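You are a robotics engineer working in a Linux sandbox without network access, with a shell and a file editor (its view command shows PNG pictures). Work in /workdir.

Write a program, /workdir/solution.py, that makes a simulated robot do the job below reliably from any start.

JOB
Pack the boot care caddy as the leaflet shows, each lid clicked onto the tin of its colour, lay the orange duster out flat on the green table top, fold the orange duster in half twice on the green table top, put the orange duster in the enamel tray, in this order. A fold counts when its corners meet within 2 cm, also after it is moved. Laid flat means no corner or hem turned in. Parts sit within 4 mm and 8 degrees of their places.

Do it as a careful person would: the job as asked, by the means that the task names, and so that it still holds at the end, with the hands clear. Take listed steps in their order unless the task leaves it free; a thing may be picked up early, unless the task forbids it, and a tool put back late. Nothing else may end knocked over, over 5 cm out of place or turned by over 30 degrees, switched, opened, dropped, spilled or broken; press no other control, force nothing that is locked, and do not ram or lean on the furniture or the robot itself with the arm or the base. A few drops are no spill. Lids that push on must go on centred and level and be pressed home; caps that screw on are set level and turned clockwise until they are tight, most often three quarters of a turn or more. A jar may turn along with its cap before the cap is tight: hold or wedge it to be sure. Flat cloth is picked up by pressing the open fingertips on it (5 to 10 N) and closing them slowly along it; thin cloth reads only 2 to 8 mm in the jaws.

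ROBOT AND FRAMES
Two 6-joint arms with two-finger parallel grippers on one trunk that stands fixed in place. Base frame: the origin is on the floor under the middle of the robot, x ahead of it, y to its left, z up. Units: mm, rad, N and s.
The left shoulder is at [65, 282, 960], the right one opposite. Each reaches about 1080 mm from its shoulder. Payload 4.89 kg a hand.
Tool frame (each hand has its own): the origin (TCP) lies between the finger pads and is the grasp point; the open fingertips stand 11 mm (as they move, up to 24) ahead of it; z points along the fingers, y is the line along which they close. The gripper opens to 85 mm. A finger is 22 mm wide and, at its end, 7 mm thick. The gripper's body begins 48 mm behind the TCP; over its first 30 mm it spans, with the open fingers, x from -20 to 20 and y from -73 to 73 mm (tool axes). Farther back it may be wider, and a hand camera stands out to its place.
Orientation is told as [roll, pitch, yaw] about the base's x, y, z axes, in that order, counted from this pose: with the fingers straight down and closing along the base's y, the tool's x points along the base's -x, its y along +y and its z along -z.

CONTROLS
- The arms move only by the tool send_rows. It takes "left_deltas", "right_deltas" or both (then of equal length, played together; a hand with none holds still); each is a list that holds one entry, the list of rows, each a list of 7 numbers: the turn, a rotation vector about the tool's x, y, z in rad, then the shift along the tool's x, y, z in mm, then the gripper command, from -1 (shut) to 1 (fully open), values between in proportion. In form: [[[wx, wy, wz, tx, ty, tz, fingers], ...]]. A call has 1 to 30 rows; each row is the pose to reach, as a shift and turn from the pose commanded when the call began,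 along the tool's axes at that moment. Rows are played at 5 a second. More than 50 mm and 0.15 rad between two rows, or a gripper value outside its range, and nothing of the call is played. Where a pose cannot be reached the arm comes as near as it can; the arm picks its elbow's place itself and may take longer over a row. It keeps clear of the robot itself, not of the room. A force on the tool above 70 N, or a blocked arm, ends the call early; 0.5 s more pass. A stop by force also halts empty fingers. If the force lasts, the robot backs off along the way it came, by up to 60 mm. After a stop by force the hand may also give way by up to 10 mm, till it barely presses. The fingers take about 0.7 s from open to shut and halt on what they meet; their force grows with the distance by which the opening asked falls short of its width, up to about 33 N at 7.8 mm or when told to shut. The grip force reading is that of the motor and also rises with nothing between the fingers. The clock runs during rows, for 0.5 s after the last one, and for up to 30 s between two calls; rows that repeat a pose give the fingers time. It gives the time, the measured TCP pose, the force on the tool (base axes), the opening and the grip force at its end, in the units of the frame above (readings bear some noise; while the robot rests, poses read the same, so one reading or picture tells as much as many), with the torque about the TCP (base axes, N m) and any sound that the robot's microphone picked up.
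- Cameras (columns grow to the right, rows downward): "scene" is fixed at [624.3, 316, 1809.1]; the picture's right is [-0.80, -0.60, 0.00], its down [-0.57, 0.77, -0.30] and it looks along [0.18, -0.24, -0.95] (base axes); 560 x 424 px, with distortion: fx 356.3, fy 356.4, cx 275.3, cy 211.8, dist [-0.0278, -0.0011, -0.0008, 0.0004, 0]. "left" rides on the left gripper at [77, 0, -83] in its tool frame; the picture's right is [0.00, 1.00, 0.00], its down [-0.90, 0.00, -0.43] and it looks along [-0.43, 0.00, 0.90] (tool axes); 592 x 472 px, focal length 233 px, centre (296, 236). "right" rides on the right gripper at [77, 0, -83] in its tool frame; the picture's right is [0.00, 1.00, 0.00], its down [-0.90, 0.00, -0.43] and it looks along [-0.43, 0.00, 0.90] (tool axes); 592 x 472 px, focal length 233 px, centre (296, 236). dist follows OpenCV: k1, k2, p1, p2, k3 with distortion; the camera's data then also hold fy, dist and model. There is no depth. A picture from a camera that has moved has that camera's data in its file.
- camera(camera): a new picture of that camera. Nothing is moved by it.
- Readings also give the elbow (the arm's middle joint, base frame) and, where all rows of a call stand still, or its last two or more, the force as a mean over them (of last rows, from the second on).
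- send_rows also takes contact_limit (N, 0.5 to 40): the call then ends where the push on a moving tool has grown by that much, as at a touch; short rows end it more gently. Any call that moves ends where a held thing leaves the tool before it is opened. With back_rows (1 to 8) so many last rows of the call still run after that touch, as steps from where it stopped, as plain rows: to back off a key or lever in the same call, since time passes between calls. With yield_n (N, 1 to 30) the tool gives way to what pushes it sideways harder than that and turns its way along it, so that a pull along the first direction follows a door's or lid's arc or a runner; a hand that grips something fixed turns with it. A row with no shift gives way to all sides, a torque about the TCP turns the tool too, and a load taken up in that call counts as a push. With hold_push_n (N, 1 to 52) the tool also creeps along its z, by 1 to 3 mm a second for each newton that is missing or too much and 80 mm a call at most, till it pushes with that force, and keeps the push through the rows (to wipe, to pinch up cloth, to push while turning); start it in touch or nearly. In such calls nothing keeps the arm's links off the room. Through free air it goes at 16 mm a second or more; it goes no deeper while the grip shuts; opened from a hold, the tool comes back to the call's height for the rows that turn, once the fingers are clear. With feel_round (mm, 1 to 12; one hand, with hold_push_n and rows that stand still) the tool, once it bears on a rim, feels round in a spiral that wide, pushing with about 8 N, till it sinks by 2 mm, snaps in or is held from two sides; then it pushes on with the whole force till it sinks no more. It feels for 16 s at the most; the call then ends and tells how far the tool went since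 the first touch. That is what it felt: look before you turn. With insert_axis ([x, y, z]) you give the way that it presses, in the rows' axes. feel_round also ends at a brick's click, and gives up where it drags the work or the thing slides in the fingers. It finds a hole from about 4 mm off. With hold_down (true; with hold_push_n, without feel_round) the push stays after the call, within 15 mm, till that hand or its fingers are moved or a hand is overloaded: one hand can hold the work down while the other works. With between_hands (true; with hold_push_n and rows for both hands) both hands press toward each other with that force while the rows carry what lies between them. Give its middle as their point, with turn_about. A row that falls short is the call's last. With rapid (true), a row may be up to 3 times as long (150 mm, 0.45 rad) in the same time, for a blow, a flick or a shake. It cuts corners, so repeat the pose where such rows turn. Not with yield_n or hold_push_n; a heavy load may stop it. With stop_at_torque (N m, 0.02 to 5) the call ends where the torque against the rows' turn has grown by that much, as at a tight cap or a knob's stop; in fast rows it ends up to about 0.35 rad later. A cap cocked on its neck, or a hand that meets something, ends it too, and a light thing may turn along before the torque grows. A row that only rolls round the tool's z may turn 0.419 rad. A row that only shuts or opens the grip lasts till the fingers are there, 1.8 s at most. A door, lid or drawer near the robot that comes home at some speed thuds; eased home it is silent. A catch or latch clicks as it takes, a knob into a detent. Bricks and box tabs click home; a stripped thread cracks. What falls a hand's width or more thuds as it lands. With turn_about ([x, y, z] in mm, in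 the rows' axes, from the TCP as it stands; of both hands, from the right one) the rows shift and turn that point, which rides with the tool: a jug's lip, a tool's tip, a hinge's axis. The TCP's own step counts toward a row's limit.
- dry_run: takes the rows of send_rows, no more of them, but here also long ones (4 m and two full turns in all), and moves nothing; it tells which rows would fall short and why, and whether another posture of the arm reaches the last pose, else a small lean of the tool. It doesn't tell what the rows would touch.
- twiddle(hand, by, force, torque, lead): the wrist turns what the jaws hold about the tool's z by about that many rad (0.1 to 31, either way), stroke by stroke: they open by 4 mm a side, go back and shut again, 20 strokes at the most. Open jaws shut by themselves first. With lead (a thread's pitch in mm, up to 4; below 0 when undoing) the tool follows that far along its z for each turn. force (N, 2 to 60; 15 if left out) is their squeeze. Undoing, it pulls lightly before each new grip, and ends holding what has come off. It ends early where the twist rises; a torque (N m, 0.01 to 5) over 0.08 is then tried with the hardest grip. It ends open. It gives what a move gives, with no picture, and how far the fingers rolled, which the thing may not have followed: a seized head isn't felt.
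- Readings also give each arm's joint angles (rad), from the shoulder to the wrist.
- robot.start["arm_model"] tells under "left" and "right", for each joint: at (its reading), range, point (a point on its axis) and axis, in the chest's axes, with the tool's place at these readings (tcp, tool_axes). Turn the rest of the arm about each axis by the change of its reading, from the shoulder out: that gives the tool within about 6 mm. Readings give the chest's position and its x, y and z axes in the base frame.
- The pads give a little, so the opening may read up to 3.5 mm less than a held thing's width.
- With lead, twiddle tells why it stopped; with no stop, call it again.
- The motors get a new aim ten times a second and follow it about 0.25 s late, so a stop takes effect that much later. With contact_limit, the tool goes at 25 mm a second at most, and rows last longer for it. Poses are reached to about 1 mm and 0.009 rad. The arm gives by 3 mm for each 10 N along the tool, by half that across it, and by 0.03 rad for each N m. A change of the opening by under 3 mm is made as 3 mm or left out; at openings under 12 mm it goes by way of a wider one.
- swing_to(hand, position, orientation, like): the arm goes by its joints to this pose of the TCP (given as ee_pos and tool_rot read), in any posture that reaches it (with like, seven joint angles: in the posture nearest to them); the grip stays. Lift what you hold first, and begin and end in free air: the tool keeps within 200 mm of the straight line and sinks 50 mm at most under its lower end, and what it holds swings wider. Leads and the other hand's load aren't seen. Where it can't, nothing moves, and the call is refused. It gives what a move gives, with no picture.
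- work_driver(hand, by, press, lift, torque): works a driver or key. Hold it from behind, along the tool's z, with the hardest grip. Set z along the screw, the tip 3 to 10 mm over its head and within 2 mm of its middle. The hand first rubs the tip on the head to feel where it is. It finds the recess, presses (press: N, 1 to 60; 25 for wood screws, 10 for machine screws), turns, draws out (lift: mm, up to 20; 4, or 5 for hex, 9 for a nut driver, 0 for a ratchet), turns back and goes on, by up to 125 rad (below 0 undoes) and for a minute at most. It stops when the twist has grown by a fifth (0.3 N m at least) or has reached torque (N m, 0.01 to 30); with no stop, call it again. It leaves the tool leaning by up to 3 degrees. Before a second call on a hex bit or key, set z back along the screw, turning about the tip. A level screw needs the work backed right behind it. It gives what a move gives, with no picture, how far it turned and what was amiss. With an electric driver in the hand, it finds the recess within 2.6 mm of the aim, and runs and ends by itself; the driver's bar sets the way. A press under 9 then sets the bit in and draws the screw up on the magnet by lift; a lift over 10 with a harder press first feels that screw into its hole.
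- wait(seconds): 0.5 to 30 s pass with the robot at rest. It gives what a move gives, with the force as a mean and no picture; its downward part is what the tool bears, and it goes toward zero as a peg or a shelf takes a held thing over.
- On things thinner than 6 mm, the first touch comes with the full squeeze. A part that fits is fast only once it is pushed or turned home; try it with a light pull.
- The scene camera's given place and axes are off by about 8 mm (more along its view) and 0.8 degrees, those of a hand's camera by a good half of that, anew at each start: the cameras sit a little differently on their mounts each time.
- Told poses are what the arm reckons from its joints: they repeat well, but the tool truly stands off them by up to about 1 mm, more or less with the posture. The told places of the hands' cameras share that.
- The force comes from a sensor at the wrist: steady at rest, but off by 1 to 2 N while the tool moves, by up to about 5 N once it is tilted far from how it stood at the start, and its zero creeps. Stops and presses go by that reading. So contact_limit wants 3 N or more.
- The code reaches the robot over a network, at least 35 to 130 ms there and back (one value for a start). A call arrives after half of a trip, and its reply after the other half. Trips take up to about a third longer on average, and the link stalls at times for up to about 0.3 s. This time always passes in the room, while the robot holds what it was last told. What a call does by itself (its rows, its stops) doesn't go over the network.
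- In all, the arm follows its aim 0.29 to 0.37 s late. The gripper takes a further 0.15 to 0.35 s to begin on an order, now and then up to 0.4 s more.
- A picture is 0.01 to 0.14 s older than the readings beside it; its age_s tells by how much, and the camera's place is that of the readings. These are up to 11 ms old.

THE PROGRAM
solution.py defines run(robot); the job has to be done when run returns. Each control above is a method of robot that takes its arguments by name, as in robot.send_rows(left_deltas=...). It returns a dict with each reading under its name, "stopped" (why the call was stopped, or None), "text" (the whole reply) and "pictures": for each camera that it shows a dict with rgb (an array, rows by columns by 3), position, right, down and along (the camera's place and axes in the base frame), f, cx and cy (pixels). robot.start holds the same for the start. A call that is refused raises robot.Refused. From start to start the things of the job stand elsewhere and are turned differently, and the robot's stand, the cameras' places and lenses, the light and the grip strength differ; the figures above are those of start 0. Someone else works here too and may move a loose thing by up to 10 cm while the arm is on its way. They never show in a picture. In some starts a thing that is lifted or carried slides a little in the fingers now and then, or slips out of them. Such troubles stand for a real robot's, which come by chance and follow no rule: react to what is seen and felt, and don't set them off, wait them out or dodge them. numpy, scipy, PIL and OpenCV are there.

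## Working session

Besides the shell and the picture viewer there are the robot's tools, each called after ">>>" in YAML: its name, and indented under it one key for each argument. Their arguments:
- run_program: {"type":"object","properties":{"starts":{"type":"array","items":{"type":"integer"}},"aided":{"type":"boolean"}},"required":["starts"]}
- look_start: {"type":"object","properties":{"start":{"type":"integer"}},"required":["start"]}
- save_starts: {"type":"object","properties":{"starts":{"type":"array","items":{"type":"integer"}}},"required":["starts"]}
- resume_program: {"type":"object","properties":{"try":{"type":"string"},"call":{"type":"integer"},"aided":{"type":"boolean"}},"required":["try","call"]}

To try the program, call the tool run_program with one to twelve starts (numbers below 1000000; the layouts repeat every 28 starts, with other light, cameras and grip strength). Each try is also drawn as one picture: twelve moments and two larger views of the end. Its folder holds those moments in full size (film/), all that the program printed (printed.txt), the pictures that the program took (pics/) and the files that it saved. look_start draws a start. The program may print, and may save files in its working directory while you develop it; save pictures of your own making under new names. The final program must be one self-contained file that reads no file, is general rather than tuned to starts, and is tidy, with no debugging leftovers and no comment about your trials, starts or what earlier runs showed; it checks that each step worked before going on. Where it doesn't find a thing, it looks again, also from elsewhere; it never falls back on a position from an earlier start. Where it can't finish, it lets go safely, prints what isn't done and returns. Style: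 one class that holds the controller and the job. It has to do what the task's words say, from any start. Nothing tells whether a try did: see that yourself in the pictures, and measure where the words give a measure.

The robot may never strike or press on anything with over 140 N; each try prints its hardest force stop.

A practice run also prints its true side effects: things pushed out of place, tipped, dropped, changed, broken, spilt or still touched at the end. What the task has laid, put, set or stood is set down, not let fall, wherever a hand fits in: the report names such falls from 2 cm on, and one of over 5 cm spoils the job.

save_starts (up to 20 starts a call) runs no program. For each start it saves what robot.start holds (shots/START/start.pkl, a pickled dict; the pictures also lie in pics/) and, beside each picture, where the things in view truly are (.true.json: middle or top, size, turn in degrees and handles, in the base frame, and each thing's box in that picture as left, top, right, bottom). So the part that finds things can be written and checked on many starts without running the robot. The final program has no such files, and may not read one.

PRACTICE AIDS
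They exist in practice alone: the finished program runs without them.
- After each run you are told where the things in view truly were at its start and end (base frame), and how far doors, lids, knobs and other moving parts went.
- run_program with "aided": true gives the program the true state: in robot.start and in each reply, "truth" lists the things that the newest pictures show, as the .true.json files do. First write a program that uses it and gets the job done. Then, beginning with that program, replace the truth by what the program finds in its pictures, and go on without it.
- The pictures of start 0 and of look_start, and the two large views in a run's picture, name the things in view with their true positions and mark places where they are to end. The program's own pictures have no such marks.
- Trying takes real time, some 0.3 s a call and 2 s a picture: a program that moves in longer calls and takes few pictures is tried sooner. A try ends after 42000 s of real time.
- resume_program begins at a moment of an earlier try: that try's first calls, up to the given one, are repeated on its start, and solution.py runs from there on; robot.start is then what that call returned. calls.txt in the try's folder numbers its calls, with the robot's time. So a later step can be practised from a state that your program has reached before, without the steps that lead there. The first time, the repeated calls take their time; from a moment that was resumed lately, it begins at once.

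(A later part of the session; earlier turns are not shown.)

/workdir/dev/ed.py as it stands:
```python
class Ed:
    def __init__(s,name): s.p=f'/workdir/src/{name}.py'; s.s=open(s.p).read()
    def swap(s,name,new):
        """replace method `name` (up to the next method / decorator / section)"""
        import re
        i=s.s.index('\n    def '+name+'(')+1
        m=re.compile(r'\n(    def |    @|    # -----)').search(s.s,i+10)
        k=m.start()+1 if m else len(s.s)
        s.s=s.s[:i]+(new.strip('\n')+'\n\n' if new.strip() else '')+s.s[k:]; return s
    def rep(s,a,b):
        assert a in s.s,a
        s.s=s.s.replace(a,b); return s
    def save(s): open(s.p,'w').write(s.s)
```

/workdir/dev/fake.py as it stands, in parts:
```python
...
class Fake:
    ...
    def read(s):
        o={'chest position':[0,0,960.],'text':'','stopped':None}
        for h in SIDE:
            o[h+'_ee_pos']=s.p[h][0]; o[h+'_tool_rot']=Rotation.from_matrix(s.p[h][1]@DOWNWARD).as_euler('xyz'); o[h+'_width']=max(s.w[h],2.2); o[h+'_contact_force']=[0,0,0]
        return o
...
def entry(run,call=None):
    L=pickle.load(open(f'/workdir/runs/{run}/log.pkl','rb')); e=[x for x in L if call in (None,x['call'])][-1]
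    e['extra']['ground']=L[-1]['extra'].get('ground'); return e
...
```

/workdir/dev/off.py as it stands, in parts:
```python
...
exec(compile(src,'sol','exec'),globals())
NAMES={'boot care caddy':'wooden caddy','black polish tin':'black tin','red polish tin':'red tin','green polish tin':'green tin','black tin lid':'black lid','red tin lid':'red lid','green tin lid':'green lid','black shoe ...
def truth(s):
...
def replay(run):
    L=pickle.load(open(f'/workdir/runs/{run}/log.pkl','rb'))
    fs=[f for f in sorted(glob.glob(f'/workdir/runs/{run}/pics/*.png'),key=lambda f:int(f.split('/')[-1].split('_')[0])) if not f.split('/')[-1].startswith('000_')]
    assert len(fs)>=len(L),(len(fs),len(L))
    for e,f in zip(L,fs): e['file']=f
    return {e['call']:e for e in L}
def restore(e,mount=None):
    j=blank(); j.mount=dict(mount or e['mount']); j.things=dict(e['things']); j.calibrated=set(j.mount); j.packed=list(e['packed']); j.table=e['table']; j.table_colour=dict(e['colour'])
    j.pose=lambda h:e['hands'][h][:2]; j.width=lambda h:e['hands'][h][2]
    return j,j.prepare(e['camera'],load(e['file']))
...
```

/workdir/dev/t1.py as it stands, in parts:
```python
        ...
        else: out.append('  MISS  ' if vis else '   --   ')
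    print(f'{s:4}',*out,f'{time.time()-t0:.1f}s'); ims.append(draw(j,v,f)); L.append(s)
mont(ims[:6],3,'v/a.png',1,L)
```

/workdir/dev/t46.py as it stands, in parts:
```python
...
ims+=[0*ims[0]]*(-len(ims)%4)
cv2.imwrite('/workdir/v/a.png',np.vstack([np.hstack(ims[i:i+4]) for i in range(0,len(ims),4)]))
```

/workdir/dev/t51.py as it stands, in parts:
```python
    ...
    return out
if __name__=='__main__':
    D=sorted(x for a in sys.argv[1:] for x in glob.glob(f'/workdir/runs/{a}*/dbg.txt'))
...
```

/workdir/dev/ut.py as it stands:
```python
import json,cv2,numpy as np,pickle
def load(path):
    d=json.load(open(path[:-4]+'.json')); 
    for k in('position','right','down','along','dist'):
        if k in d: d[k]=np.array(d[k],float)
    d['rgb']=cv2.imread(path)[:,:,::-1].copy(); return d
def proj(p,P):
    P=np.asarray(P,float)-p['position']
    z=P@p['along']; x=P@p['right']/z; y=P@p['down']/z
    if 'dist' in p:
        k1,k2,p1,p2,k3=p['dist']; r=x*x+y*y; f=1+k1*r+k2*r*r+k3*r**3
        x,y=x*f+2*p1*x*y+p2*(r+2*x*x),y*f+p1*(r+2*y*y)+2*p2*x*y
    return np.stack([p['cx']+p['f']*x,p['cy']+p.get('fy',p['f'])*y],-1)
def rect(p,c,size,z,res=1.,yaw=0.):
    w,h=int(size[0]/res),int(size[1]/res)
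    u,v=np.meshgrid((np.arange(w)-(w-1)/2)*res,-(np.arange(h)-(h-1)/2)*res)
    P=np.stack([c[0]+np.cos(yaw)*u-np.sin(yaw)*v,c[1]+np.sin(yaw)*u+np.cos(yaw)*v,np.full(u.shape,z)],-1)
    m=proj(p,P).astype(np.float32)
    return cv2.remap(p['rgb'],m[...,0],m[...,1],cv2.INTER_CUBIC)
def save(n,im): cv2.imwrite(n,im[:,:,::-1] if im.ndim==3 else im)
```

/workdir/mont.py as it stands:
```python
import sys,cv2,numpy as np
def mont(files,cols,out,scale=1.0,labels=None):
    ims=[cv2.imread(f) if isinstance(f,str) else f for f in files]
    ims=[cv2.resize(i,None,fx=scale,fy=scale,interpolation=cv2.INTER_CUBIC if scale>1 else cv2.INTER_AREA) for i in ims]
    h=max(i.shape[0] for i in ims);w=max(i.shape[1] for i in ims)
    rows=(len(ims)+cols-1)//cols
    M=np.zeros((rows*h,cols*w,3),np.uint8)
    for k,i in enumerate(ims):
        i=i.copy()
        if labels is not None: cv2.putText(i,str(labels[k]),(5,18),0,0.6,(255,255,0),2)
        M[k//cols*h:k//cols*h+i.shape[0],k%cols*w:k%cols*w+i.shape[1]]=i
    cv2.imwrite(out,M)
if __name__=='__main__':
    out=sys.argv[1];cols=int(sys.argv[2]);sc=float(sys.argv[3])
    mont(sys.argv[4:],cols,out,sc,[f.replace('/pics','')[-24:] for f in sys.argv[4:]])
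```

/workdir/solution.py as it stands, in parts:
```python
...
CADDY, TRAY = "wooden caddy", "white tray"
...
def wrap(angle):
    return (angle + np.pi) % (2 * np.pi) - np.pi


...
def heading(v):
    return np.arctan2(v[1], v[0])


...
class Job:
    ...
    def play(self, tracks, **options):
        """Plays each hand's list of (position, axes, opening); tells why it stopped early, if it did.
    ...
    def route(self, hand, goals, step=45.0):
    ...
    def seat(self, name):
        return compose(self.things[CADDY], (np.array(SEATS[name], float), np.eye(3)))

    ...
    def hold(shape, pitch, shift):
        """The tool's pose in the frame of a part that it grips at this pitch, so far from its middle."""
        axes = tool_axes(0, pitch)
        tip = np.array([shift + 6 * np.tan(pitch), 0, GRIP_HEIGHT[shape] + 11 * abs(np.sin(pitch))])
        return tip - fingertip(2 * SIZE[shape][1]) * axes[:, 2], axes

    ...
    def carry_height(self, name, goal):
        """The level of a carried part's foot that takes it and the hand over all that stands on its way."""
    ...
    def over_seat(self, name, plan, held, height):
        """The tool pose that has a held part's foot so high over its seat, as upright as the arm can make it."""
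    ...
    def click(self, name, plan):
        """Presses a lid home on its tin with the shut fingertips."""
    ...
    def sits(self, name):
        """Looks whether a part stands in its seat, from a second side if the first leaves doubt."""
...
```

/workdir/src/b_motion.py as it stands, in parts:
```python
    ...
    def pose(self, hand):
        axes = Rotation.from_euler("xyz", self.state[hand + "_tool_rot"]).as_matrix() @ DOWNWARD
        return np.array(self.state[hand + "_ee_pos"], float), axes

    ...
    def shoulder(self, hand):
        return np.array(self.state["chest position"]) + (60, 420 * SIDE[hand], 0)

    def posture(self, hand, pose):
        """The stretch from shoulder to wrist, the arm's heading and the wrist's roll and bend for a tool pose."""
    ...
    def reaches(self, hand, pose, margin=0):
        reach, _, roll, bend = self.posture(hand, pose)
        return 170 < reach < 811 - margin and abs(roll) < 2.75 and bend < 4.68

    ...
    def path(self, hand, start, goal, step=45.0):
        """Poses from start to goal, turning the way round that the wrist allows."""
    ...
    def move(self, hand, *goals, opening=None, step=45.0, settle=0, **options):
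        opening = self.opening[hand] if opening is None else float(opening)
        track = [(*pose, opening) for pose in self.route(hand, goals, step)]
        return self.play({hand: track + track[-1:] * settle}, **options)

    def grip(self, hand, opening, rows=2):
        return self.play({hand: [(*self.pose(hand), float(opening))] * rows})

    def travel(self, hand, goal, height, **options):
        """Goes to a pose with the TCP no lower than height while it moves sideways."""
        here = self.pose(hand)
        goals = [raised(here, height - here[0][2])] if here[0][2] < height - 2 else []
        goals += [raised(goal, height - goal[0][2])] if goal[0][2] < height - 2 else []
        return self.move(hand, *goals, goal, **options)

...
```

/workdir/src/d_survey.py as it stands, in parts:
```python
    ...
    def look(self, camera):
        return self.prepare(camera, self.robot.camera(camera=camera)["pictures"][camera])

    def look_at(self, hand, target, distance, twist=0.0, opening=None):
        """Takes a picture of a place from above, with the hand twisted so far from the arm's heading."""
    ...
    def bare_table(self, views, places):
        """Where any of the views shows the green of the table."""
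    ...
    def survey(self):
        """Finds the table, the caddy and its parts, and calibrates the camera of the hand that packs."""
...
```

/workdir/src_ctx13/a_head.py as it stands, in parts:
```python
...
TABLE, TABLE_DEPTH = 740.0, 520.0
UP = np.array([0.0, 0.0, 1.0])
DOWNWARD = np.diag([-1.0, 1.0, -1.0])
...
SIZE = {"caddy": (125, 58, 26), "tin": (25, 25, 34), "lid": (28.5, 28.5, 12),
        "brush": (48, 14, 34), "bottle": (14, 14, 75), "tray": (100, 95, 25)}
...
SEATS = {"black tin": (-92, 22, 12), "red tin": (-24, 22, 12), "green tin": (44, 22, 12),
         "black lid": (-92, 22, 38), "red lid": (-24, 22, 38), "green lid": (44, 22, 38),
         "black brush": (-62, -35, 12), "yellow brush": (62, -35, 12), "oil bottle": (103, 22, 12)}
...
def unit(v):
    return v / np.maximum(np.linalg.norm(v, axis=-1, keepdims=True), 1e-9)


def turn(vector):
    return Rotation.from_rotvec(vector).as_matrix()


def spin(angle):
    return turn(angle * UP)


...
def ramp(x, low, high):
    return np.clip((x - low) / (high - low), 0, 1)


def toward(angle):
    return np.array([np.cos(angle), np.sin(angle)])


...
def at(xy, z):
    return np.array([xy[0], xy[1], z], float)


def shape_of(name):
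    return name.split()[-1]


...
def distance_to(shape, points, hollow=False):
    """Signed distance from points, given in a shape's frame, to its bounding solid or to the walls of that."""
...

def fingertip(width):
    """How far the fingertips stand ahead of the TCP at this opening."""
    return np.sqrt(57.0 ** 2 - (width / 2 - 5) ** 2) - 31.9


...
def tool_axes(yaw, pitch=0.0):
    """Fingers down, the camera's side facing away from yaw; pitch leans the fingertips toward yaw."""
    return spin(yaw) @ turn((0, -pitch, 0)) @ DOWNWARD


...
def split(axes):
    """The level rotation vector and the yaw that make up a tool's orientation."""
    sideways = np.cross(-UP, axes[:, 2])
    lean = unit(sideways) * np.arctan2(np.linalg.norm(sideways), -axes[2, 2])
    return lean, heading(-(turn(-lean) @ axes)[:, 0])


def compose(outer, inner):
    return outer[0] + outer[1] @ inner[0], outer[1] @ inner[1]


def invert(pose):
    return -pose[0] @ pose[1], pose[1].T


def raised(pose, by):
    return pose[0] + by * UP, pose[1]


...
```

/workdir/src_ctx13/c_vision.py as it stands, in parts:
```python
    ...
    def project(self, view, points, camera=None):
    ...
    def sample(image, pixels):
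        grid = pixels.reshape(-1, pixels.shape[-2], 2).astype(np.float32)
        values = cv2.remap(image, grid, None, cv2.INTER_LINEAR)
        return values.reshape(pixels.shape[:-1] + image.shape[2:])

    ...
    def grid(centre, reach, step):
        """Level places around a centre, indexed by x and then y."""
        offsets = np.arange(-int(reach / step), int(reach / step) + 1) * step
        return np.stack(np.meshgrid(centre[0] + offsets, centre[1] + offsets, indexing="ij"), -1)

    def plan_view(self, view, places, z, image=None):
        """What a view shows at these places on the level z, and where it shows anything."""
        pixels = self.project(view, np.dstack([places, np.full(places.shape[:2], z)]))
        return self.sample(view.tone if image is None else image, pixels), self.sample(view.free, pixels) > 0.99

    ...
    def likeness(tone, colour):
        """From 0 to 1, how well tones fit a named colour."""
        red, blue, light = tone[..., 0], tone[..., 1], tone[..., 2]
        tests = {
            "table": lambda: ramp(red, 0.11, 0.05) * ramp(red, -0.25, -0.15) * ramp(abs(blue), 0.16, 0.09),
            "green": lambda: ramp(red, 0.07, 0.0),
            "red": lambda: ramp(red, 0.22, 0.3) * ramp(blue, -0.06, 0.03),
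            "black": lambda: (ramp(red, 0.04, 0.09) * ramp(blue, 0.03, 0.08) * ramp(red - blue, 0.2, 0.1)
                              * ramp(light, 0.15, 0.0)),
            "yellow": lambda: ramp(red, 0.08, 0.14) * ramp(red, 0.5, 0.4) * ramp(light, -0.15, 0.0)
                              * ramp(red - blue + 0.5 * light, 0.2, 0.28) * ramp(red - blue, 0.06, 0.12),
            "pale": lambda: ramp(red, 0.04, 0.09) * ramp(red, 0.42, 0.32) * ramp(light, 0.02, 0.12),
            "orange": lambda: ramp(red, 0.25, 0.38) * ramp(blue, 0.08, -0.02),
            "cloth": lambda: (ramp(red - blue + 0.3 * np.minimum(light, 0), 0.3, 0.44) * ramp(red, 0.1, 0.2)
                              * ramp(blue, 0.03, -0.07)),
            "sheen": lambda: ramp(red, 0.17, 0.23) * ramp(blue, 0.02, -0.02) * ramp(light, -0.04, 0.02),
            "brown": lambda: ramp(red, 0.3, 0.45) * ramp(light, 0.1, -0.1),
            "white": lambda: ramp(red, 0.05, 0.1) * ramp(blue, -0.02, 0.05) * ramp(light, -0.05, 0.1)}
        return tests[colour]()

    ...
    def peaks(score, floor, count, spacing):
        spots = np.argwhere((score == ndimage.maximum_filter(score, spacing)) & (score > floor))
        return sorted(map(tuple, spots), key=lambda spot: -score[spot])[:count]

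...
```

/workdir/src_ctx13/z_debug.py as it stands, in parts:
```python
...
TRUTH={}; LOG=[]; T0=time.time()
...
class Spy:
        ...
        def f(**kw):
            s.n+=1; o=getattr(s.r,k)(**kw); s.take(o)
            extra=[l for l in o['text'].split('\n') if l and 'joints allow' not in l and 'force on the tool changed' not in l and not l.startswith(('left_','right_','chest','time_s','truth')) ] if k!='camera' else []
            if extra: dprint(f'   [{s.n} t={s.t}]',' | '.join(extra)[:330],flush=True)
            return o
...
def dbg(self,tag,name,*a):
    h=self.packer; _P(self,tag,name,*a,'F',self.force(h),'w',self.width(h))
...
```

```bash
cd /workdir && cat > src/e_fallen.py <<'E'
    # ---------------------------------------------------------------- retrieving a fallen part

    def look_round(self, place):
        """Pictures of a place from three sides."""
        bearing = self.posture(self.packer, (place, DOWNWARD))[1]
        return [self.look_at(self.packer, place - at(65 * toward(bearing + twist), 0), 240, twist, opening=85)
                for twist in (-1.7, 0.0, 1.7)]

    def free_spot(self, views, near):
        """A roomy place on the table that is easy to reach."""
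        places = self.grid(near, 350, 5)
        room = 5 * ndimage.distance_transform_edt(ndimage.binary_closing(self.bare_table(views, places), iterations=2))
        far = np.linalg.norm(places - self.shoulder(self.packer)[:2], axis=-1)
        worth = np.minimum(room, 85) - 0.05 * np.linalg.norm(places - near[:2], axis=-1) - 0.3 * np.maximum(abs(far - 620) - 160, 0)
        return places.reshape(-1, 2)[worth.argmax()]

    def awkwardness(self, tool, width):
        """How badly a pose suits the hand for gripping or releasing something of this width; infinite if it is impossible."""
        if tool[1][2, 2] > -0.42 or not all(self.reaches(self.packer, raised(tool, rise), 3) for rise in (0, 70)):
            return np.inf
        things = {**self.things, "table top": (at(tool[0], TABLE - SIZE["top"][2]), np.eye(3))}
        room = min(self.room(tool, width + spare, things) for spare in (0, 18))
        return 20 * (1 + tool[1][2, 2]) - min(room, 8) if room > 0 else np.inf

    def plan_righting(self, shape, pose, spot):
        """The tool poses for gripping a part that lies anyhow and for setting it on a spot, as upright as can be,
        and the width of the grip."""
        half_x, half_y, height = SIZE[shape]
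        middle, axes = pose[0] + height / 2 * pose[1][:, 2], pose[1]
        sides = [(spin(yaw), 2 * half_y) for yaw in np.radians(np.arange(0, 360, 10 if half_x == half_y else 180))]
        if shape == "brush":
            sides += [(turn((roll, 0, 0)) @ side, height) for roll in (-np.pi / 2, np.pi / 2) for side, _ in sides]
        grips = []
        for (side, width), pitch, depth in itertools.product(sides, np.radians(np.arange(-90, 91, 10)), (8, 4, -4)[:2 + (height > 20)]):
            tool = axes @ side @ tool_axes(0, pitch)
            if abs(tool[2, 1]) < (0.75 if shape == "brush" else 0.2):
                take = middle + (depth - fingertip(width)) * tool[:, 2], tool
                grips.append((self.awkwardness(take, width) + 30 * abs(tool[2, 1]) + 8 * abs(pitch) - depth / 2, take, width))
        righting = unit(np.cross(axes[:, 2], UP)) * np.arccos(np.clip(axes[2, 2], -1, 1))
        for share in (1, 0.68, 0) if shape != "bottle" else (1, 0):
            best = np.inf, None
            for (cost, take, width), yaw in itertools.product(sorted(grips, key=lambda grip: grip[0]), np.radians(np.arange(0, 360, 15))):
                if cost - 8 < best[0]:
                    twist = spin(yaw) @ turn(share * righting)
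                    level = TABLE + abs((twist @ axes)[2]) @ (half_x, half_y, height / 2)
                    put = compose((at(spot, level) - twist @ middle, twist), take)
                    cost += self.awkwardness(put, width) + abs(abs(self.posture(self.packer, put)[2]) - 1.2)
                    best = min(best, (cost, (take, put, width)), key=lambda way: way[0])
            if best[1]:
                return best[1]
        return None

    def stand_up(self, name, pose, spot):
        """Picks up a fallen part and sets it down on a spot of the table; tells whether it did."""
        hand, way = self.packer, self.plan_righting(shape_of(name), pose, spot)
        self.P('righting', name, way and [(p, np.degrees(split(a)[0])) for p, a in way[:2]], way and way[2])  #DBG
        if way is None:
            return False
        take, put, width = way

        def withdrawn(tool, by):
            return tool[0] - by * tool[1][:, 2], tool[1]

        self.travel(hand, withdrawn(take, 45), TABLE + 145, opening=width + 18, settle=1)
        if self.move(hand, take, contact_limit=5):
            self.move(hand, withdrawn(self.pose(hand), 4))
        if np.linalg.norm(self.pose(hand)[0] - take[0]) < 14:
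            self.grip(hand, 0)
        caught = abs(self.width(hand) - width) < 6
        self.dbg('caught', name, caught, self.pose(hand)[0] - take[0])  #DBG
        if caught:
            self.travel(hand, raised(put, 25), TABLE + 145, settle=1)
            caught = abs(self.width(hand) - width) < 6
        if caught:
            self.move(hand, raised(put, -20), contact_limit=4)
            self.dbg('stood', name, self.pose(hand)[0] - put[0])  #DBG
        self.grip(hand, max(self.width(hand), width) + 10)
        self.move(hand, withdrawn(self.pose(hand), 45), step=15)
        return caught

E
python3 - <<'E'
import sys; sys.path.insert(0,'/workdir/dev')
from ed import Ed
Ed('a_head').rep('"tray": (100, 95, 25)}','"tray": (100, 95, 25), "top": (300, 260, 30)}').save()
E
cat > dev/x33.tmpl <<'E'
def true_pose(j,name):
    t=TRUTH[name]; j.P('TRUE',name,t)
    return t
def fresh(j):
    rng=np.random.default_rng(int(abs(j.robot.start['left_ee_pos'][0])*10)); h='left'
    j.survey()
    for name in SEATS:
        plan=j.take(name)
        j.things.pop(name)
        j.travel(h,raised(j.pose(h),70),0); j.move(h,(j.pose(h)[0],turn((0.5,0.3,0))@j.pose(h)[1])); j.look(h); j.P(j.pose(h)[1]@invert(plan.hold)[1]*100); true_pose(j,name)
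        j.move(h,raised(plan.take.tool,20),plan.take.tool,settle=2); j.grip(h,j.width(h)+10); j.move(h,raised(j.pose(h),70))
E
python3 - <<'E'
import pickle
for r,n in (('068_start231','black brush'),('068_start226','oil bottle')):
    L=pickle.load(open(f'/workdir/runs/{r}/log.pkl','rb')); print(L[-1]['truth'][n])
E
cat build.sh
```

```text
{'name': 'black shoe brush', 'centre': [899.0, 177.0, 785.0], 'size': [96.0, 28.0, 34.0], 'yaw': 89.0, 'tilt': 55, 'foot_top_z': [754.0, 815.0], 'call': 138}
{'name': 'leather oil bottle', 'centre': [750.0, 156.0, 754.0], 'size': [28.0, 28.0, 75.0], 'yaw': 144.0, 'tilt': 90, 'foot_top_z': [738.0, 770.0], 'call': 213}
#!/bin/bash
cd /workdir
if [ "$1" = final ]; then cat src/[a-y]_*.py | grep -v '#DBG' > solution.py; else cat src/[a-z]_*.py > solution.py; fi
python3 -m py_compile solution.py && wc -l solution.py
```

```bash
cd /workdir && cat > dev/t52.py <<'E'
from off import *
rows=[]
for run,name,c0 in (('068_start224','red tin',29),('068_start231','black brush',118),('068_start226','oil bottle',139),('068_start226','green tin',2),('068_start226','yellow brush',2)):
    R=replay(run); row=[]
    es=[e for c,e in R.items() if c0<c<c0+24]; t=es[-1]['truth'][name]; c=np.array(t['centre'])
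    for e in es:
        j,v=restore(e); p=j.project(v,c); d=np.linalg.norm(v.eye-c); r=int(233*75/((c-v.eye)@v.axes[:,2]))
        if r<p[0]<592-r and r<p[1]<472-r and j.sample(v.free,p[None])[0]>.9:
            x,y=p.astype(int); im=cv2.resize(np.asarray(v.lens['rgb'])[y-r:y+r,x-r:x+r,::-1],(260,260),interpolation=cv2.INTER_CUBIC)
            row.append(cv2.putText(im,f"{e['call']} {d:.0f}",(3,250),0,.5,(0,255,255),1))
    rows.append(np.hstack((row+[np.zeros((260,260,3),np.uint8)]*5)[:5]))
cv2.imwrite('/workdir/v/a.png',np.vstack(rows))
E
cd dev; python3 t52.py
```

```text
(no output)
```

View /workdir/v/a.png

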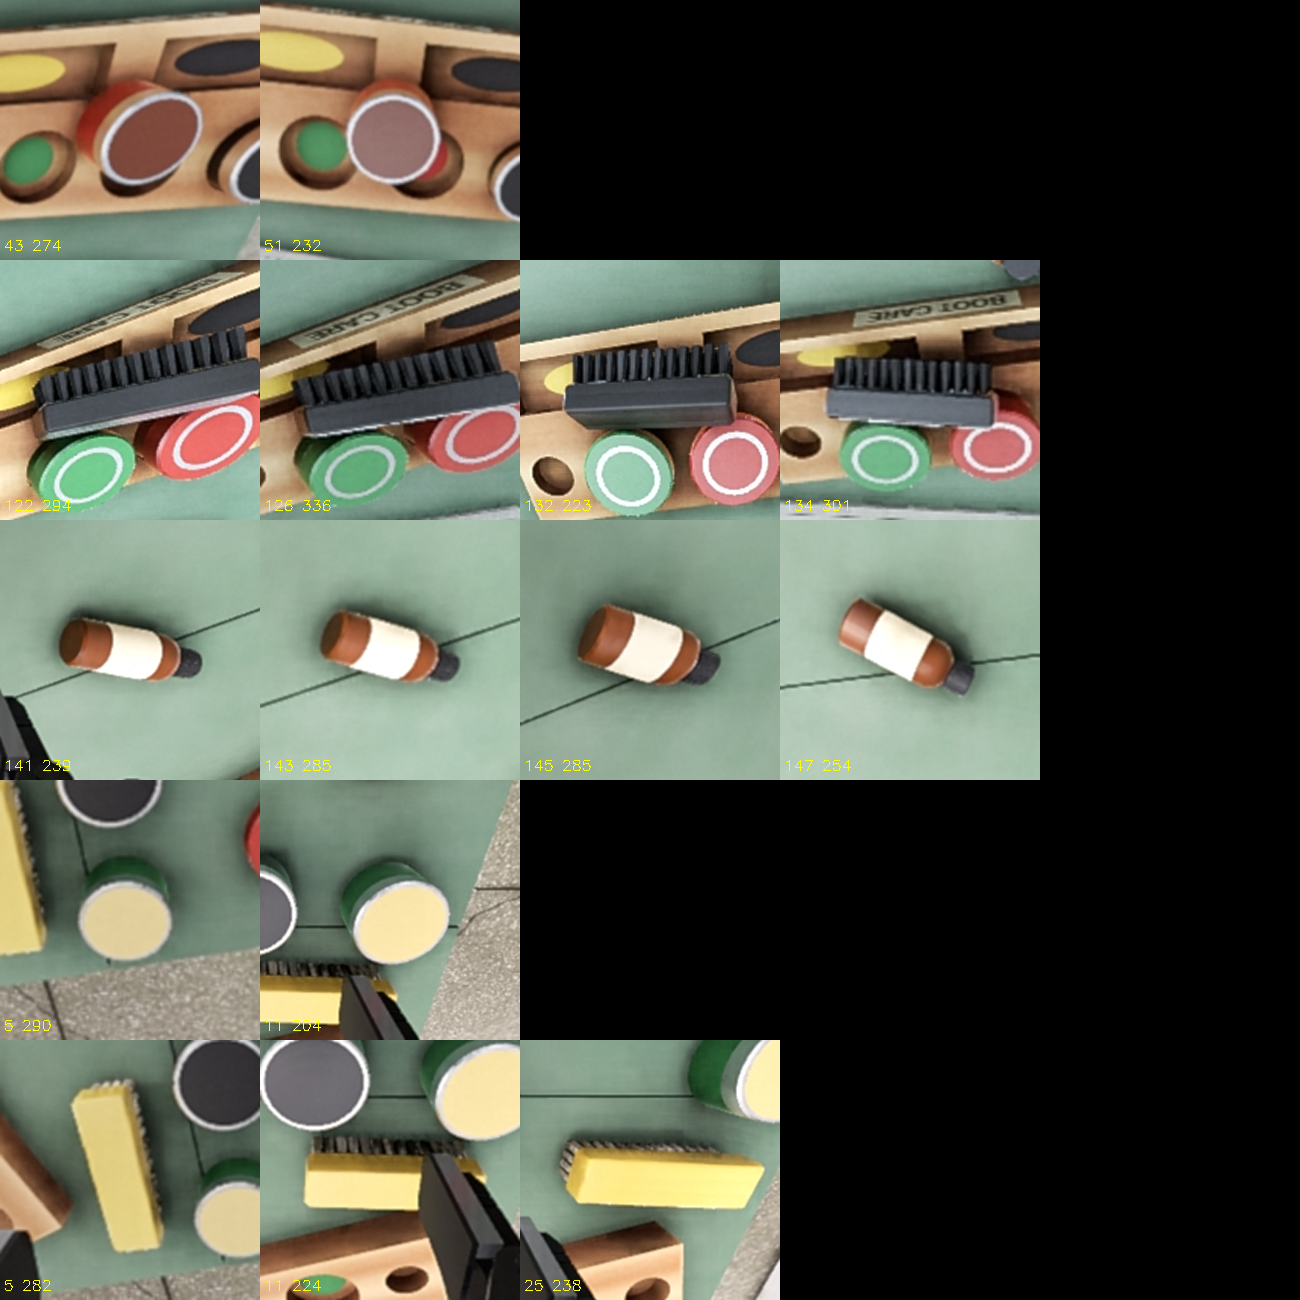

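```bash
cd /workdir && python3 - <<'E'
import sys; sys.path.insert(0,'/workdir/dev')
from ed import Ed
Ed('a_head').rep('def fingertip(width):','''def skin(name):
    """Points all over a part, counted from its middle, with their normals and the names of their looks."""
    (colour, shape), height = name.split(), SIZE[shape_of(name)][2]
    points = np.random.default_rng(0).uniform(-50, 50, (40000, 3)) + height / 2 * UP
    points = points[abs(distance_to(shape, points)) < 1][:360]
    depth = distance_to(shape, points)
    normals = unit(np.stack([distance_to(shape, points + step) - depth for step in 0.01 * np.eye(3)], 1))
    points -= depth[:, None] * normals
    radius, z, top = np.hypot(*points.T[:2]), points[:, 2], normals[:, 2] > 0.5
    colour = colour.replace("green", "emerald")
    looks = {"lid": np.where(top & (abs(radius - 18.5) < 2), "ring", colour),
             "tin": np.select([top & (radius > 22), top], ["ring", colour.replace("emerald", "pale")], colour),
             "brush": np.where(z < 20, "bristles", colour),
             "bottle": np.select([z > 62.5, abs(z - 29.5) < 14.5], ["black", "pale"], "brown")}[shape]
    return points - height / 2 * UP, normals, looks


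def fingertip(width):''').save()
Ed('c_vision').rep('''            "red": lambda''','''            "emerald": lambda: ramp(red, -0.04, -0.16),
            "red": lambda''').save()
Ed('e_fallen').rep('''    def free_spot(''','''    def evidence(self, view, look):
        """From -1 to 1, how much each pixel of a view speaks for a part with this look that is not yet accounted for."""
        blue = np.log(view.image[..., 2])
        ridge = blue - cv2.morphologyEx(blue, cv2.MORPH_OPEN, np.ones((7, 7), np.uint8))
        if look == "ring":
            likeness = ramp(ridge, 0.03, 0.15) * ramp(blue, -0.1, 0.1)
        elif look == "bristles":
            likeness = ramp(cv2.blur(ridge, (7, 7)), 0.03, 0.12) * ramp(cv2.blur(view.tone[..., 2], (7, 7)), -0.2, -0.5)
            likeness *= 1 - self.likeness(view.tone, "orange")
        else:
            likeness = self.likeness(view.tone, look)
        known = np.ones(blue.shape, np.float32)
        for name, (position, axes) in self.things.items():
            if name in SEATS:
                pixels = self.project(view, position + (skin(name)[0] + SIZE[shape_of(name)][2] / 2 * UP) @ axes.T)
                cv2.fillConvexPoly(known, cv2.convexHull(pixels.round().astype(np.int32)), 0.2)
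        return (np.minimum(2 * likeness - 1, known) * view.free * (3 if look == "ring" else 1)).astype(np.float32)

    def locate(self, name, views, near):
        """Finds a part that lies anyhow, by trying poses at random and drawing in on those that look most like it."""
        points, normals, looks = skin(name)
        maps = [{look: self.evidence(view, look) for look in set(looks)} for view in views]
        chance = np.random.default_rng(0)

        def merit(middles, axes):
            arms, total = points @ axes.transpose(0, 2, 1), 0
            for view, evidence in zip(views, maps):
                pixels = self.project(view, middles[:, None] + arms)
                facing = np.maximum((unit(view.eye - middles)[:, None] @ axes)[:, 0] @ normals.T, 0)
                total += sum((self.sample(image, pixels[:, looks == look]) * facing[:, looks == look]).sum(1)
                             for look, image in evidence.items())
            sunk = np.maximum(TABLE - middles[:, 2] - arms[..., 2].min(1), 0)
            return 4 * total / len(points) / len(views) - 0.02 * sunk + 0.03 * axes[:, 2, 2]

        places, levels = self.grid(near, 240, 4), TABLE + np.arange(6, 70, 4)
        anything = [np.max([image for look, image in evidence.items() if look not in ("ring", "brown")], 0) for evidence in maps]
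        solid = np.array([np.mean([self.plan_view(view, places, z, image)[0] for view, image in zip(views, anything)], 0) for z in levels])
        found = []
        for level, *spot in self.peaks(ndimage.gaussian_filter(solid, (1, 2.5, 2.5)), -0.2, 6, 13):
            middles = at(places[tuple(spot)], levels[level]) + chance.normal(0, 9, (900, 3))
            axes = Rotation.from_quat(chance.normal(0, (1, 1, 2, 2), (900, 4))).as_matrix()
            for spread in np.geomspace(6, 0.7, 12):
                best = np.resize(np.argsort(-merit(middles, axes))[:int(4 + 6 * spread)], 240)
                noise = spread * chance.normal(size=(2, 240, 3)) * (np.arange(240) >= 20)[:, None]
                middles, axes = middles[best] + noise[0], turn(noise[1] / 25) @ axes[best]
            found.append((merit(middles[:1], axes[:1])[0], middles[0], axes[0]))
        score, middle, axes = max(found, key=lambda entry: entry[0], default=(-1, near, np.eye(3)))
        self.found = found  #DBG
        return (middle - SIZE[shape_of(name)][2] / 2 * axes[:, 2], axes) if score > 0.2 else None

    def free_spot(''').save()
E
cat > dev/t53.py <<'E'
from off import *
def test(j,name,views,t,tag):
    j.things.pop(name,None); c=np.array(t['centre']); t0=time.time(); p=j.locate(name,views,c+(40,-30,0))
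    F=sorted(j.found,key=lambda f:-f[0])
    print(tag,name,'tilt',t['tilt'],*[f'| {s:.2f} {(m-c).round()} {np.degrees(np.arccos(a[2,2])):.0f}' for s,m,a in F[:3]],f'{time.time()-t0:.1f}s')
if __name__=='__main__':
  for run,name,cs in (('068_start224','red tin',(43,51)),('068_start231','black brush',(122,132,134)),('068_start226','oil bottle',(141,143,147))):
    R=replay(run); J=[restore(R[c]) for c in cs]; test(J[0][0],name,[v for _,v in J],R[cs[-1]]['truth'][name],run)
  for run in ('078_start280','078_start293'):
    R=replay(run); cs=sorted(R)[1:4]; last=R[sorted(R)[4]]
    for name in SEATS:
        J=[restore(R[c],last['mount']) for c in cs]; j=restore(last)[0]; test(j,name,[v for _,v in J],last['truth'][name],run)
E
cd dev; python3 t53.py
```

```text
068_start224 red tin tilt 0 | 0.14 [ 9.  4. -3.] 59 | 0.07 [165. -61.  30.] 37 | 0.03 [-200. -275.  -21.] 0 0.6s
068_start231 black brush tilt 55 | 0.51 [-2. -4. -7.] 21 | 0.18 [228. -38.   8.] 33 | 0.10 [ 206. -213.   -8.] 122 0.8s
068_start226 oil bottle tilt 90 | 0.77 [ 2. -0.  0.] 93 | 0.14 [248. 152.  59.] 66 | 0.11 [330. 191.  17.] 83 0.8s
078_start280 black tin tilt 0 | 0.69 [-178.   33.    9.] 91 | 0.66 [-1. -0.  1.] 1 | 0.10 [ 128. -329.   52.] 29 0.8s
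078_start280 red tin tilt 0 | 0.32 [-1. -1.  1.] 2 | 0.03 [-200. -263.    5.] 0 | 0.03 [-188. -246.   15.] 0 0.7s
078_start280 green tin tilt 0 | 0.60 [-1. -1.  2.] 4 | 0.17 [291. -39.  51.] 55 | 0.12 [153. 211.  16.] 59 0.8s
078_start280 black lid tilt 0 | 0.97 [-119.  118.   10.] 159 | 0.71 [-1. -0. -0.] 1 | 0.47 [-201.   49.   23.] 105 0.8s
078_start280 red lid tilt 0 | 0.41 [-1.  0.  4.] 171 | 0.03 [-151.  188.   14.] 0 | 0.03 [-146.  196.    2.] 0 0.8s
078_start280 green lid tilt 0 | 1.31 [-0. -1.  1.] 3 | 0.04 [296. -15.  25.] 85 | 0.03 [-133. -294.   83.] 0 0.8s
078_start280 black brush tilt 0 | 0.27 [-16.   3.  13.] 26 | 0.09 [ 264. -100.    6.] 20 | 0.08 [ -57. -267.   18.] 52 0.8s
078_start280 yellow brush tilt 0 | 0.66 [-0.  1.  1.] 2 | 0.16 [149. -33.  32.] 51 | 0.13 [93. 18.  6.] 38 0.8s
078_start280 oil bottle tilt 0 | 0.35 [ 34. 154. -19.] 105 | 0.18 [184. -12.  -5.] 57 | 0.13 [283. -22.   0.] 82 0.9s
078_start293 black tin tilt 0 | 0.64 [-186. -138.   10.] 97 | 0.16 [-3.  2. 13.] 60 | 0.03 [220. 165.   5.] 0 0.8s
078_start293 red tin tilt 0 | 0.59 [ 1. -1.  1.] 2 | 0.05 [-71. 106.  12.] 67 | 0.03 [-181. -273.   43.] 0 0.8s
078_start293 green tin tilt 0 | 0.36 [-2. -2.  1.] 1 | 0.20 [283. -93.  41.] 57 | 0.12 [ 298. -117.   43.] 59 0.9s
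078_start293 black lid tilt 0 | 0.90 [-100.  -38.   10.] 162 | 0.74 [-1. -0. -2.] 2 | 0.49 [-182. -100.   24.] 114 0.8s
078_start293 red lid tilt 0 | 0.43 [-2.  0.  1.] 177 | 0.03 [264. -64.  20.] 54 | 0.03 [-86. 224.  16.] 0 0.8s
078_start293 green lid tilt 0 | 0.03 [  46. -238.    7.] 0 | 0.03 [  53. -280.   14.] 0 | 0.03 [  76. -276.   18.] 0 0.8s
078_start293 black brush tilt 0 | 0.54 [ 2. -0.  3.] 16 | 0.43 [-242.  -67.   13.] 35 | 0.13 [-198.  -37.   26.] 20 0.8s
078_start293 yellow brush tilt 0 | 0.25 [  78. -134.   14.] 35 | 0.23 [ 89. -65.  22.] 46 | 0.22 [3. 0. 6.] 23 0.8s
078_start293 oil bottle tilt 0 | 0.11 [271.  71.  34.] 13 | 0.11 [ -68. -256.    7.] 31 | 0.11 [ -64. -255.    9.] 31 0.9s
```

```bash
cd /workdir && cat > dev/x33.tmpl <<'E'
def true_pose(j,name,views):
    t=TRUTH[name]; c=np.array(t['centre']); tilt=np.radians(t['tilt']); shape=shape_of(name)
    if tilt<0.05: A=spin(np.radians(t['yaw']))
    else:
        points,normals,looks=skin(name); maps=[{l:j.evidence(v,l) for l in set(looks)} for v in views]
        S=[]
        for a,b in itertools.product(np.radians(np.arange(0,360,8)),np.radians(np.arange(0,360,6)) if shape=='brush' else (0,)):
            A=turn(tilt*at(toward(a),0))@spin(b)
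            if shape=='brush' and abs(wrap(heading(A[:,0])-np.radians(t['yaw'])))>0.06: continue
            s=0
            for v,ev in zip(views,maps):
                px=j.project(v,c+points@A.T); f=np.maximum(normals@(unit(v.eye-c)@A),0)
                s+=sum((j.sample(im,px[looks==l])*f[looks==l]).sum() for l,im in ev.items())
            S.append((s,A))
        A=max(S,key=lambda x:x[0])[1]
    return c-A[:,2]*SIZE[shape][2]/2,A
def drop(j,name,plan,rng,k):
    h='left'; seat=j.seat(name)[0]; j.things.pop(name)
    over=j.over_seat(name,plan,invert(plan.hold),TABLE+62-seat[2]); level=j.carry_height(name,seat)+plan.hold[0][2]
    here=j.pose(h); up=raised(here,level-here[0][2]); over=raised(over,level-over[0][2]); L=np.linalg.norm(over[0]-up[0])
    short=rng.uniform(0.3,0.7)*L if k==2 else min(rng.uniform(15,120),L)
    poses=j.path(h,up,over,3.0); poses=poses[:max(1,int(len(poses)*(1-short/L)))]
    track=[(*p,0.) for p in j.route(h,[up,poses[-1]])]; w=2*SIZE[shape_of(name)][1]+12.
    if k: track[-1]=(*track[-1][:2],w); track[-2]=(*track[-2][:2],w)
    j.play({h:track+[(*track[-1][:2],w)]*3})
    return at(j.pose(h)[0],TABLE)
def fresh(j):
    rng=np.random.default_rng(int(abs(j.robot.start['left_ee_pos'][0])*10)); h='left'
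    j.survey()
    for name in SEATS:
        for k in range(3 if shape_of(name) in ('brush','bottle') else 2):
            plan=j.take(name)
            if not plan: break
            place=drop(j,name,plan,rng,k)
            for n in range(4):
                views=j.look_round(place); t=TRUTH[name]
                j.P('STRAY',name,k,n,'near',place[:2],'tilt',t['tilt'],'z',t['centre'][2]-740-SIZE[shape_of(name)][2]/2,'in caddy',(t['centre']-j.things[CADDY][0])@j.things[CADDY][1])
                if t['tilt']<2 and t['foot_top_z'][0]<742:
                    j.things[name]=true_pose(j,name,views); break
                pose=true_pose(j,name,views); spot=j.free_spot(views,pose[0])
                place=at(spot,TABLE) if j.stand_up(name,pose,spot) else at(pose[0],TABLE)
            else: break
        if name not in j.things: continue
        plan=j.take(name); j.heard.clear()
        if plan and j.put(name,plan):
            if shape_of(name)=='lid': j.click(name,plan)
            j.sits(name); j.packed.append(name); j.things[name]=j.seat(name)
E
./build.sh && cat dev/x33.tmpl >> solution.py && python3 -m py_compile solution.py && cat > dev/t54.py <<'E'
from off import *
for run,name,cs in (('068_start224','red tin',(43,51)),('068_start231','black brush',(122,132,134)),('068_start226','oil bottle',(141,143,147))):
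    R=replay(run); J=[restore(R[c]) for c in cs]; j=J[0][0]; views=[v for _,v in J]; TRUTH=R[cs[-1]]['truth']
    exec(open('x33.tmpl').read()); j.things.pop(name,None)
    p=true_pose(j,name,views); s=j.free_spot(views,p[0]); t0=time.time(); w=j.plan_righting(shape_of(name),p,s)
    print(name,p[0],p[1][:,2],s,w and [(q,np.degrees(split(a)[0]),j.posture('left',(q,a))[2]) for q,a in w[:2]],w and w[2],time.time()-t0)
E
cd dev; python3 t54.py
```

```text
2414 solution.py
red tin [951. 351. 766.] [0. 0. 1.] [856. 441.] [(array([951.  , 351.  , 796.48]), array([ 0., -0.,  0.]), np.float64(0.5613510049475076)), (array([856.  , 441.  , 770.48]), array([ 0., -0.,  0.]), np.float64(0.9453181239609785))] 50 0.7396657466888428
black brush [911.52 183.1  775.25] [-0.74 -0.36  0.57] [786.52 143.1 ] [(array([879.09, 175.8 , 805.2 ]), array([  2.68, -44.56,   0.  ]), np.float64(-1.337584183127513)), (array([787.02, 133.41, 783.67]), array([19.97,  1.05, -0.  ]), np.float64(1.1937603785472364))] 28 0.1287391185760498
oil bottle [727.96 125.66 754.  ] [ 0.59  0.81 -0.  ] [682.96  55.66] [(array([761.75, 174.34, 772.2 ]), array([-42.2 ,  27.04,   0.  ]), np.float64(-0.6353667592541651)), (array([668.01,  45.2 , 799.24]), array([ 22.94, -32.77,   0.  ]), np.float64(-1.0744479004662055))] 28 0.2602975368499756
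```

>>> run_program:
  starts: [309,314,324,329]
  aided: true

```text
start 309: the program ran to its end; ended at 519 s after 244 calls; force stops 0; side effects: none; picture: runs/079_start309/film.png
truly, at the start (base frame, mm): boot care caddy middle [957.0, 293.0, 753.0], turned -122.0 degrees; black polish tin middle [697.0, 294.0, 757.0], turned -1.0 degrees; red polish tin middle [669.0, 92.0, 757.0], turned -62.0 degrees; green polish tin middle [748.0, 166.0, 757.0], turned -89.0 degrees; black shoe brush middle [810.0, 232.0, 757.0], turned -88.0 degrees; yellow shoe brush middle [769.0, 386.0, 757.0], turned -92.0 degrees; leather oil bottle middle [864.0, 10.0, 777.0], turned 19.0 degrees; black tin lid middle [677.0, 193.0, 746.0], turned -95.0 degrees; red tin lid middle [643.0, 383.0, 746.0], turned -79.0 degrees; green tin lid middle [763.0, -64.0, 746.0], turned -130.0 degrees; orange duster middle [938.0, -393.0, 763.0], its own corners [[994.0, -317.0, 747.0], [1004.0, -378.0, 753.0], [832.0, -404.0, 741.0], [897.0, -298.0, 745.0]], 27% lying open; green table top top [850.0, -260.0, 740.0], turned -90.0 degrees; tray top [727.0, -347.0, 744.0], turned -91.0 degrees; enamel tray middle [727.0, -347.0, 752.0], turned -91.0 degrees; rusty toothed disc middle [880.0, -590.0, 746.0], turned -90.0 degrees; end collar middle [790.0, -725.0, 866.0], turned -90.0 degrees
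truly, at the end (base frame, mm): boot care caddy middle [958.0, 293.0, 753.0], turned -122.0 degrees; black polish tin middle [871.0, 338.0, 765.0], turned -6.0 degrees; red polish tin middle [817.0, 388.0, 757.0], turned 166.0 degrees; green polish tin middle [953.0, 244.0, 777.0], turned -101.0 degrees; black shoe brush middle [810.0, 232.0, 757.0], turned -88.0 degrees; yellow shoe brush middle [769.0, 386.0, 757.0], turned -92.0 degrees; leather oil bottle middle [864.0, 10.0, 777.0], turned 19.0 degrees; black tin lid middle [1023.0, 359.0, 772.0], turned 25.0 degrees; red tin lid middle [923.0, 314.0, 772.0], turned -72.0 degrees; green tin lid middle [763.0, -64.0, 746.0], turned -130.0 degrees; orange duster middle [938.0, -393.0, 763.0], its own corners [[994.0, -317.0, 747.0], [1004.0, -378.0, 753.0], [832.0, -404.0, 741.0], [897.0, -298.0, 745.0]], 27% lying open; green table top top [850.0, -260.0, 740.0], turned -90.0 degrees; tray top [727.0, -347.0, 744.0], turned -91.0 degrees; leaflet middle [1184.0, 205.0, 873.0], turned -90.0 degrees; enamel tray middle [727.0, -347.0, 752.0], turned -91.0 degrees
])
Refused: 1.0023529411764707 is not a number from -1 to 1

start 314: the program ran to its end; ended at 454 s after 216 calls; force stops 0; side effects: none; picture: runs/079_start314/film.png
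truly, at the start (base frame, mm): boot care caddy middle [951.0, 167.0, 753.0], turned 83.0 degrees; black polish tin middle [698.0, 277.0, 757.0], turned -80.0 degrees; red polish tin middle [826.0, 33.0, 757.0], turned -124.0 degrees; green polish tin middle [746.0, 374.0, 757.0], turned -90.0 degrees; black shoe brush middle [802.0, 203.0, 757.0], turned -180.0 degrees; yellow shoe brush middle [844.0, 305.0, 757.0], turned -92.0 degrees; leather oil bottle middle [701.0, 87.0, 777.0], turned -108.0 degrees; black tin lid middle [664.0, 168.0, 746.0], turned -132.0 degrees; red tin lid middle [658.0, 378.0, 746.0], turned -15.0 degrees; green tin lid middle [619.0, 299.0, 746.0], turned 3.0 degrees; orange duster middle [952.0, -366.0, 761.0], its own corners [[1065.0, -326.0, 744.0], [1039.0, -361.0, 744.0], [842.0, -380.0, 741.0], [888.0, -263.0, 744.0]], 32% lying open; green table top top [850.0, -260.0, 740.0], turned -90.0 degrees; tray top [738.0, -353.0, 744.0], turned -104.0 degrees; enamel tray middle [738.0, -353.0, 752.0], turned -104.0 degrees
truly, at the end (base frame, mm): boot care caddy middle [951.0, 167.0, 753.0], turned 83.0 degrees; red polish tin middle [731.0, -6.0, 757.0], turned -99.0 degrees; green polish tin middle [857.0, 240.0, 765.0], turned -89.0 degrees; black shoe brush middle [801.0, 202.0, 757.0], turned 179.0 degrees; yellow shoe brush middle [833.0, 309.0, 757.0], turned -109.0 degrees; leather oil bottle middle [701.0, 87.0, 777.0], turned -108.0 degrees; black tin lid middle [919.0, 79.0, 783.0], turned -133.0 degrees; red tin lid middle [865.0, 185.0, 763.0], turned -119.0 degrees; green tin lid middle [907.0, 222.0, 772.0], turned 3.0 degrees; orange duster middle [952.0, -366.0, 761.0], its own corners [[1065.0, -326.0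, 744.0], [1039.0, -361.0, 744.0], [842.0, -380.0, 741.0], [888.0, -263.0, 744.0]], 32% lying open; green table top top [850.0, -260.0, 740.0], turned -90.0 degrees; tray top [738.0, -353.0, 744.0], turned -104.0 degrees; leaflet middle [1142.0, 183.0, 873.0], turned -91.0 degrees; enamel tray middle [738.0, -353.0, 752.0], turned -104.0 degrees
])
Refused: 1.0070588235294116 is not a number from -1 to 1

start 324: the program ran to its end; ended at 831 s after 547 calls; force stops 0; side effects: none; picture: runs/079_start324/film.png
truly, at the start (base frame, mm): boot care caddy middle [390.0, 502.0, 753.0], turned 174.0 degrees; black polish tin middle [329.0, 377.0, 757.0], turned -131.0 degrees; red polish tin middle [705.0, 268.0, 757.0], turned -172.0 degrees; green polish tin middle [361.0, 247.0, 757.0], turned -103.0 degrees; black shoe brush middle [572.0, 257.0, 757.0], turned 99.0 degrees; yellow shoe brush middle [359.0, 309.0, 757.0], turned -3.0 degrees; leather oil bottle middle [648.0, 386.0, 777.0], turned -17.0 degrees; black tin lid middle [447.0, 171.0, 746.0], turned -31.0 degrees; red tin lid middle [318.0, 157.0, 746.0], turned 13.0 degrees; green tin lid middle [472.0, 321.0, 746.0], turned -122.0 degrees; orange duster middle [1020.0, 445.0, 762.0], its own corners [[944.0, 520.0, 744.0], [1028.0, 547.0, 751.0], [1024.0, 371.0, 762.0], [937.0, 374.0, 745.0]], 25% lying open; green table top top [960.0, 350.0, 740.0], turned 0.0 degrees; tray top [923.0, 227.0, 744.0], turned 7.0 degrees; leaflet middle [495.0, 684.0, 873.0], turned 0.0 degrees
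truly, at the end (base frame, mm):

start 329: the program ran to its end; ended at 727 s after 376 calls; force stops 0; side effects: none; picture: runs/079_start329/film.png
truly, at the start (base frame, mm): boot care caddy middle [971.0, 293.0, 753.0], turned 71.0 degrees; black polish tin middle [813.0, 226.0, 757.0], turned 80.0 degrees; red polish tin middle [762.0, -12.0, 757.0], turned 163.0 degrees; green polish tin middle [727.0, 379.0, 757.0], turned -102.0 degrees; black shoe brush middle [641.0, 356.0, 757.0], turned 73.0 degrees; yellow shoe brush middle [972.0, 17.0, 757.0], turned -15.0 degrees; leather oil bottle middle [859.0, 8.0, 777.0], turned -105.0 degrees; black tin lid middle [740.0, 129.0, 746.0], turned -80.0 degrees; red tin lid middle [646.0, 207.0, 746.0], turned -174.0 degrees; green tin lid middle [820.0, 318.0, 746.0], turned -91.0 degrees; orange duster middle [937.0, -371.0, 763.0], its own corners [[977.0, -300.0, 744.0], [1018.0, -361.0, 750.0], [834.0, -388.0, 741.0], [888.0, -286.0, 745.0]], 25% lying open; green table top top [850.0, -260.0, 740.0], turned -90.0 degrees; tray top [728.0, -339.0, 744.0], turned -95.0 degrees; enamel tray middle [728.0, -339.0, 752.0], turned -95.0 degrees; rusty toothed disc middle [880.0, -590.0, 746.0], turned -90.0 degrees
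truly, at the end (base frame, mm): boot care caddy middle [973.0, 292.0, 753.0], turned 71.0 degrees; black polish tin middle [922.0, 212.0, 769.0], turned 78.0 degrees; red polish tin middle [945.0, 277.0, 769.0], turned 98.0 degrees; black shoe brush middle [988.0, 220.0, 772.0], turned 71.0 degrees; yellow shoe brush middle [1021.0, 310.0, 783.0], turned 66.0 degrees; leather oil bottle middle [1008.0, 402.0, 780.0], turned -32.0 degrees; black tin lid middle [922.0, 212.0, 783.0], turned 130.0 degrees; red tin lid middle [927.0, 269.0, 785.0], turned -165.0 degrees; green tin lid middle [966.0, 341.0, 783.0], turned -60.0 degrees; orange duster middle [937.0, -371.0, 763.0], its own corners [[977.0, -300.0, 744.0], [1018.0, -361.0, 750.0], [834.0, -388.0, 741.0], [888.0, -286.0, 745.0]], 25% lying open; green table top top [850.0, -260.0, 740.0], turned -90.0 degrees; tray top [728.0, -339.0, 744.0], turned -95.0 degrees; leaflet middle [1184.0, 205.0, 873.0], turned -90.0 degrees; enamel tray middle [728.0, -339.0, 752.0], turned -95.0 degrees
```

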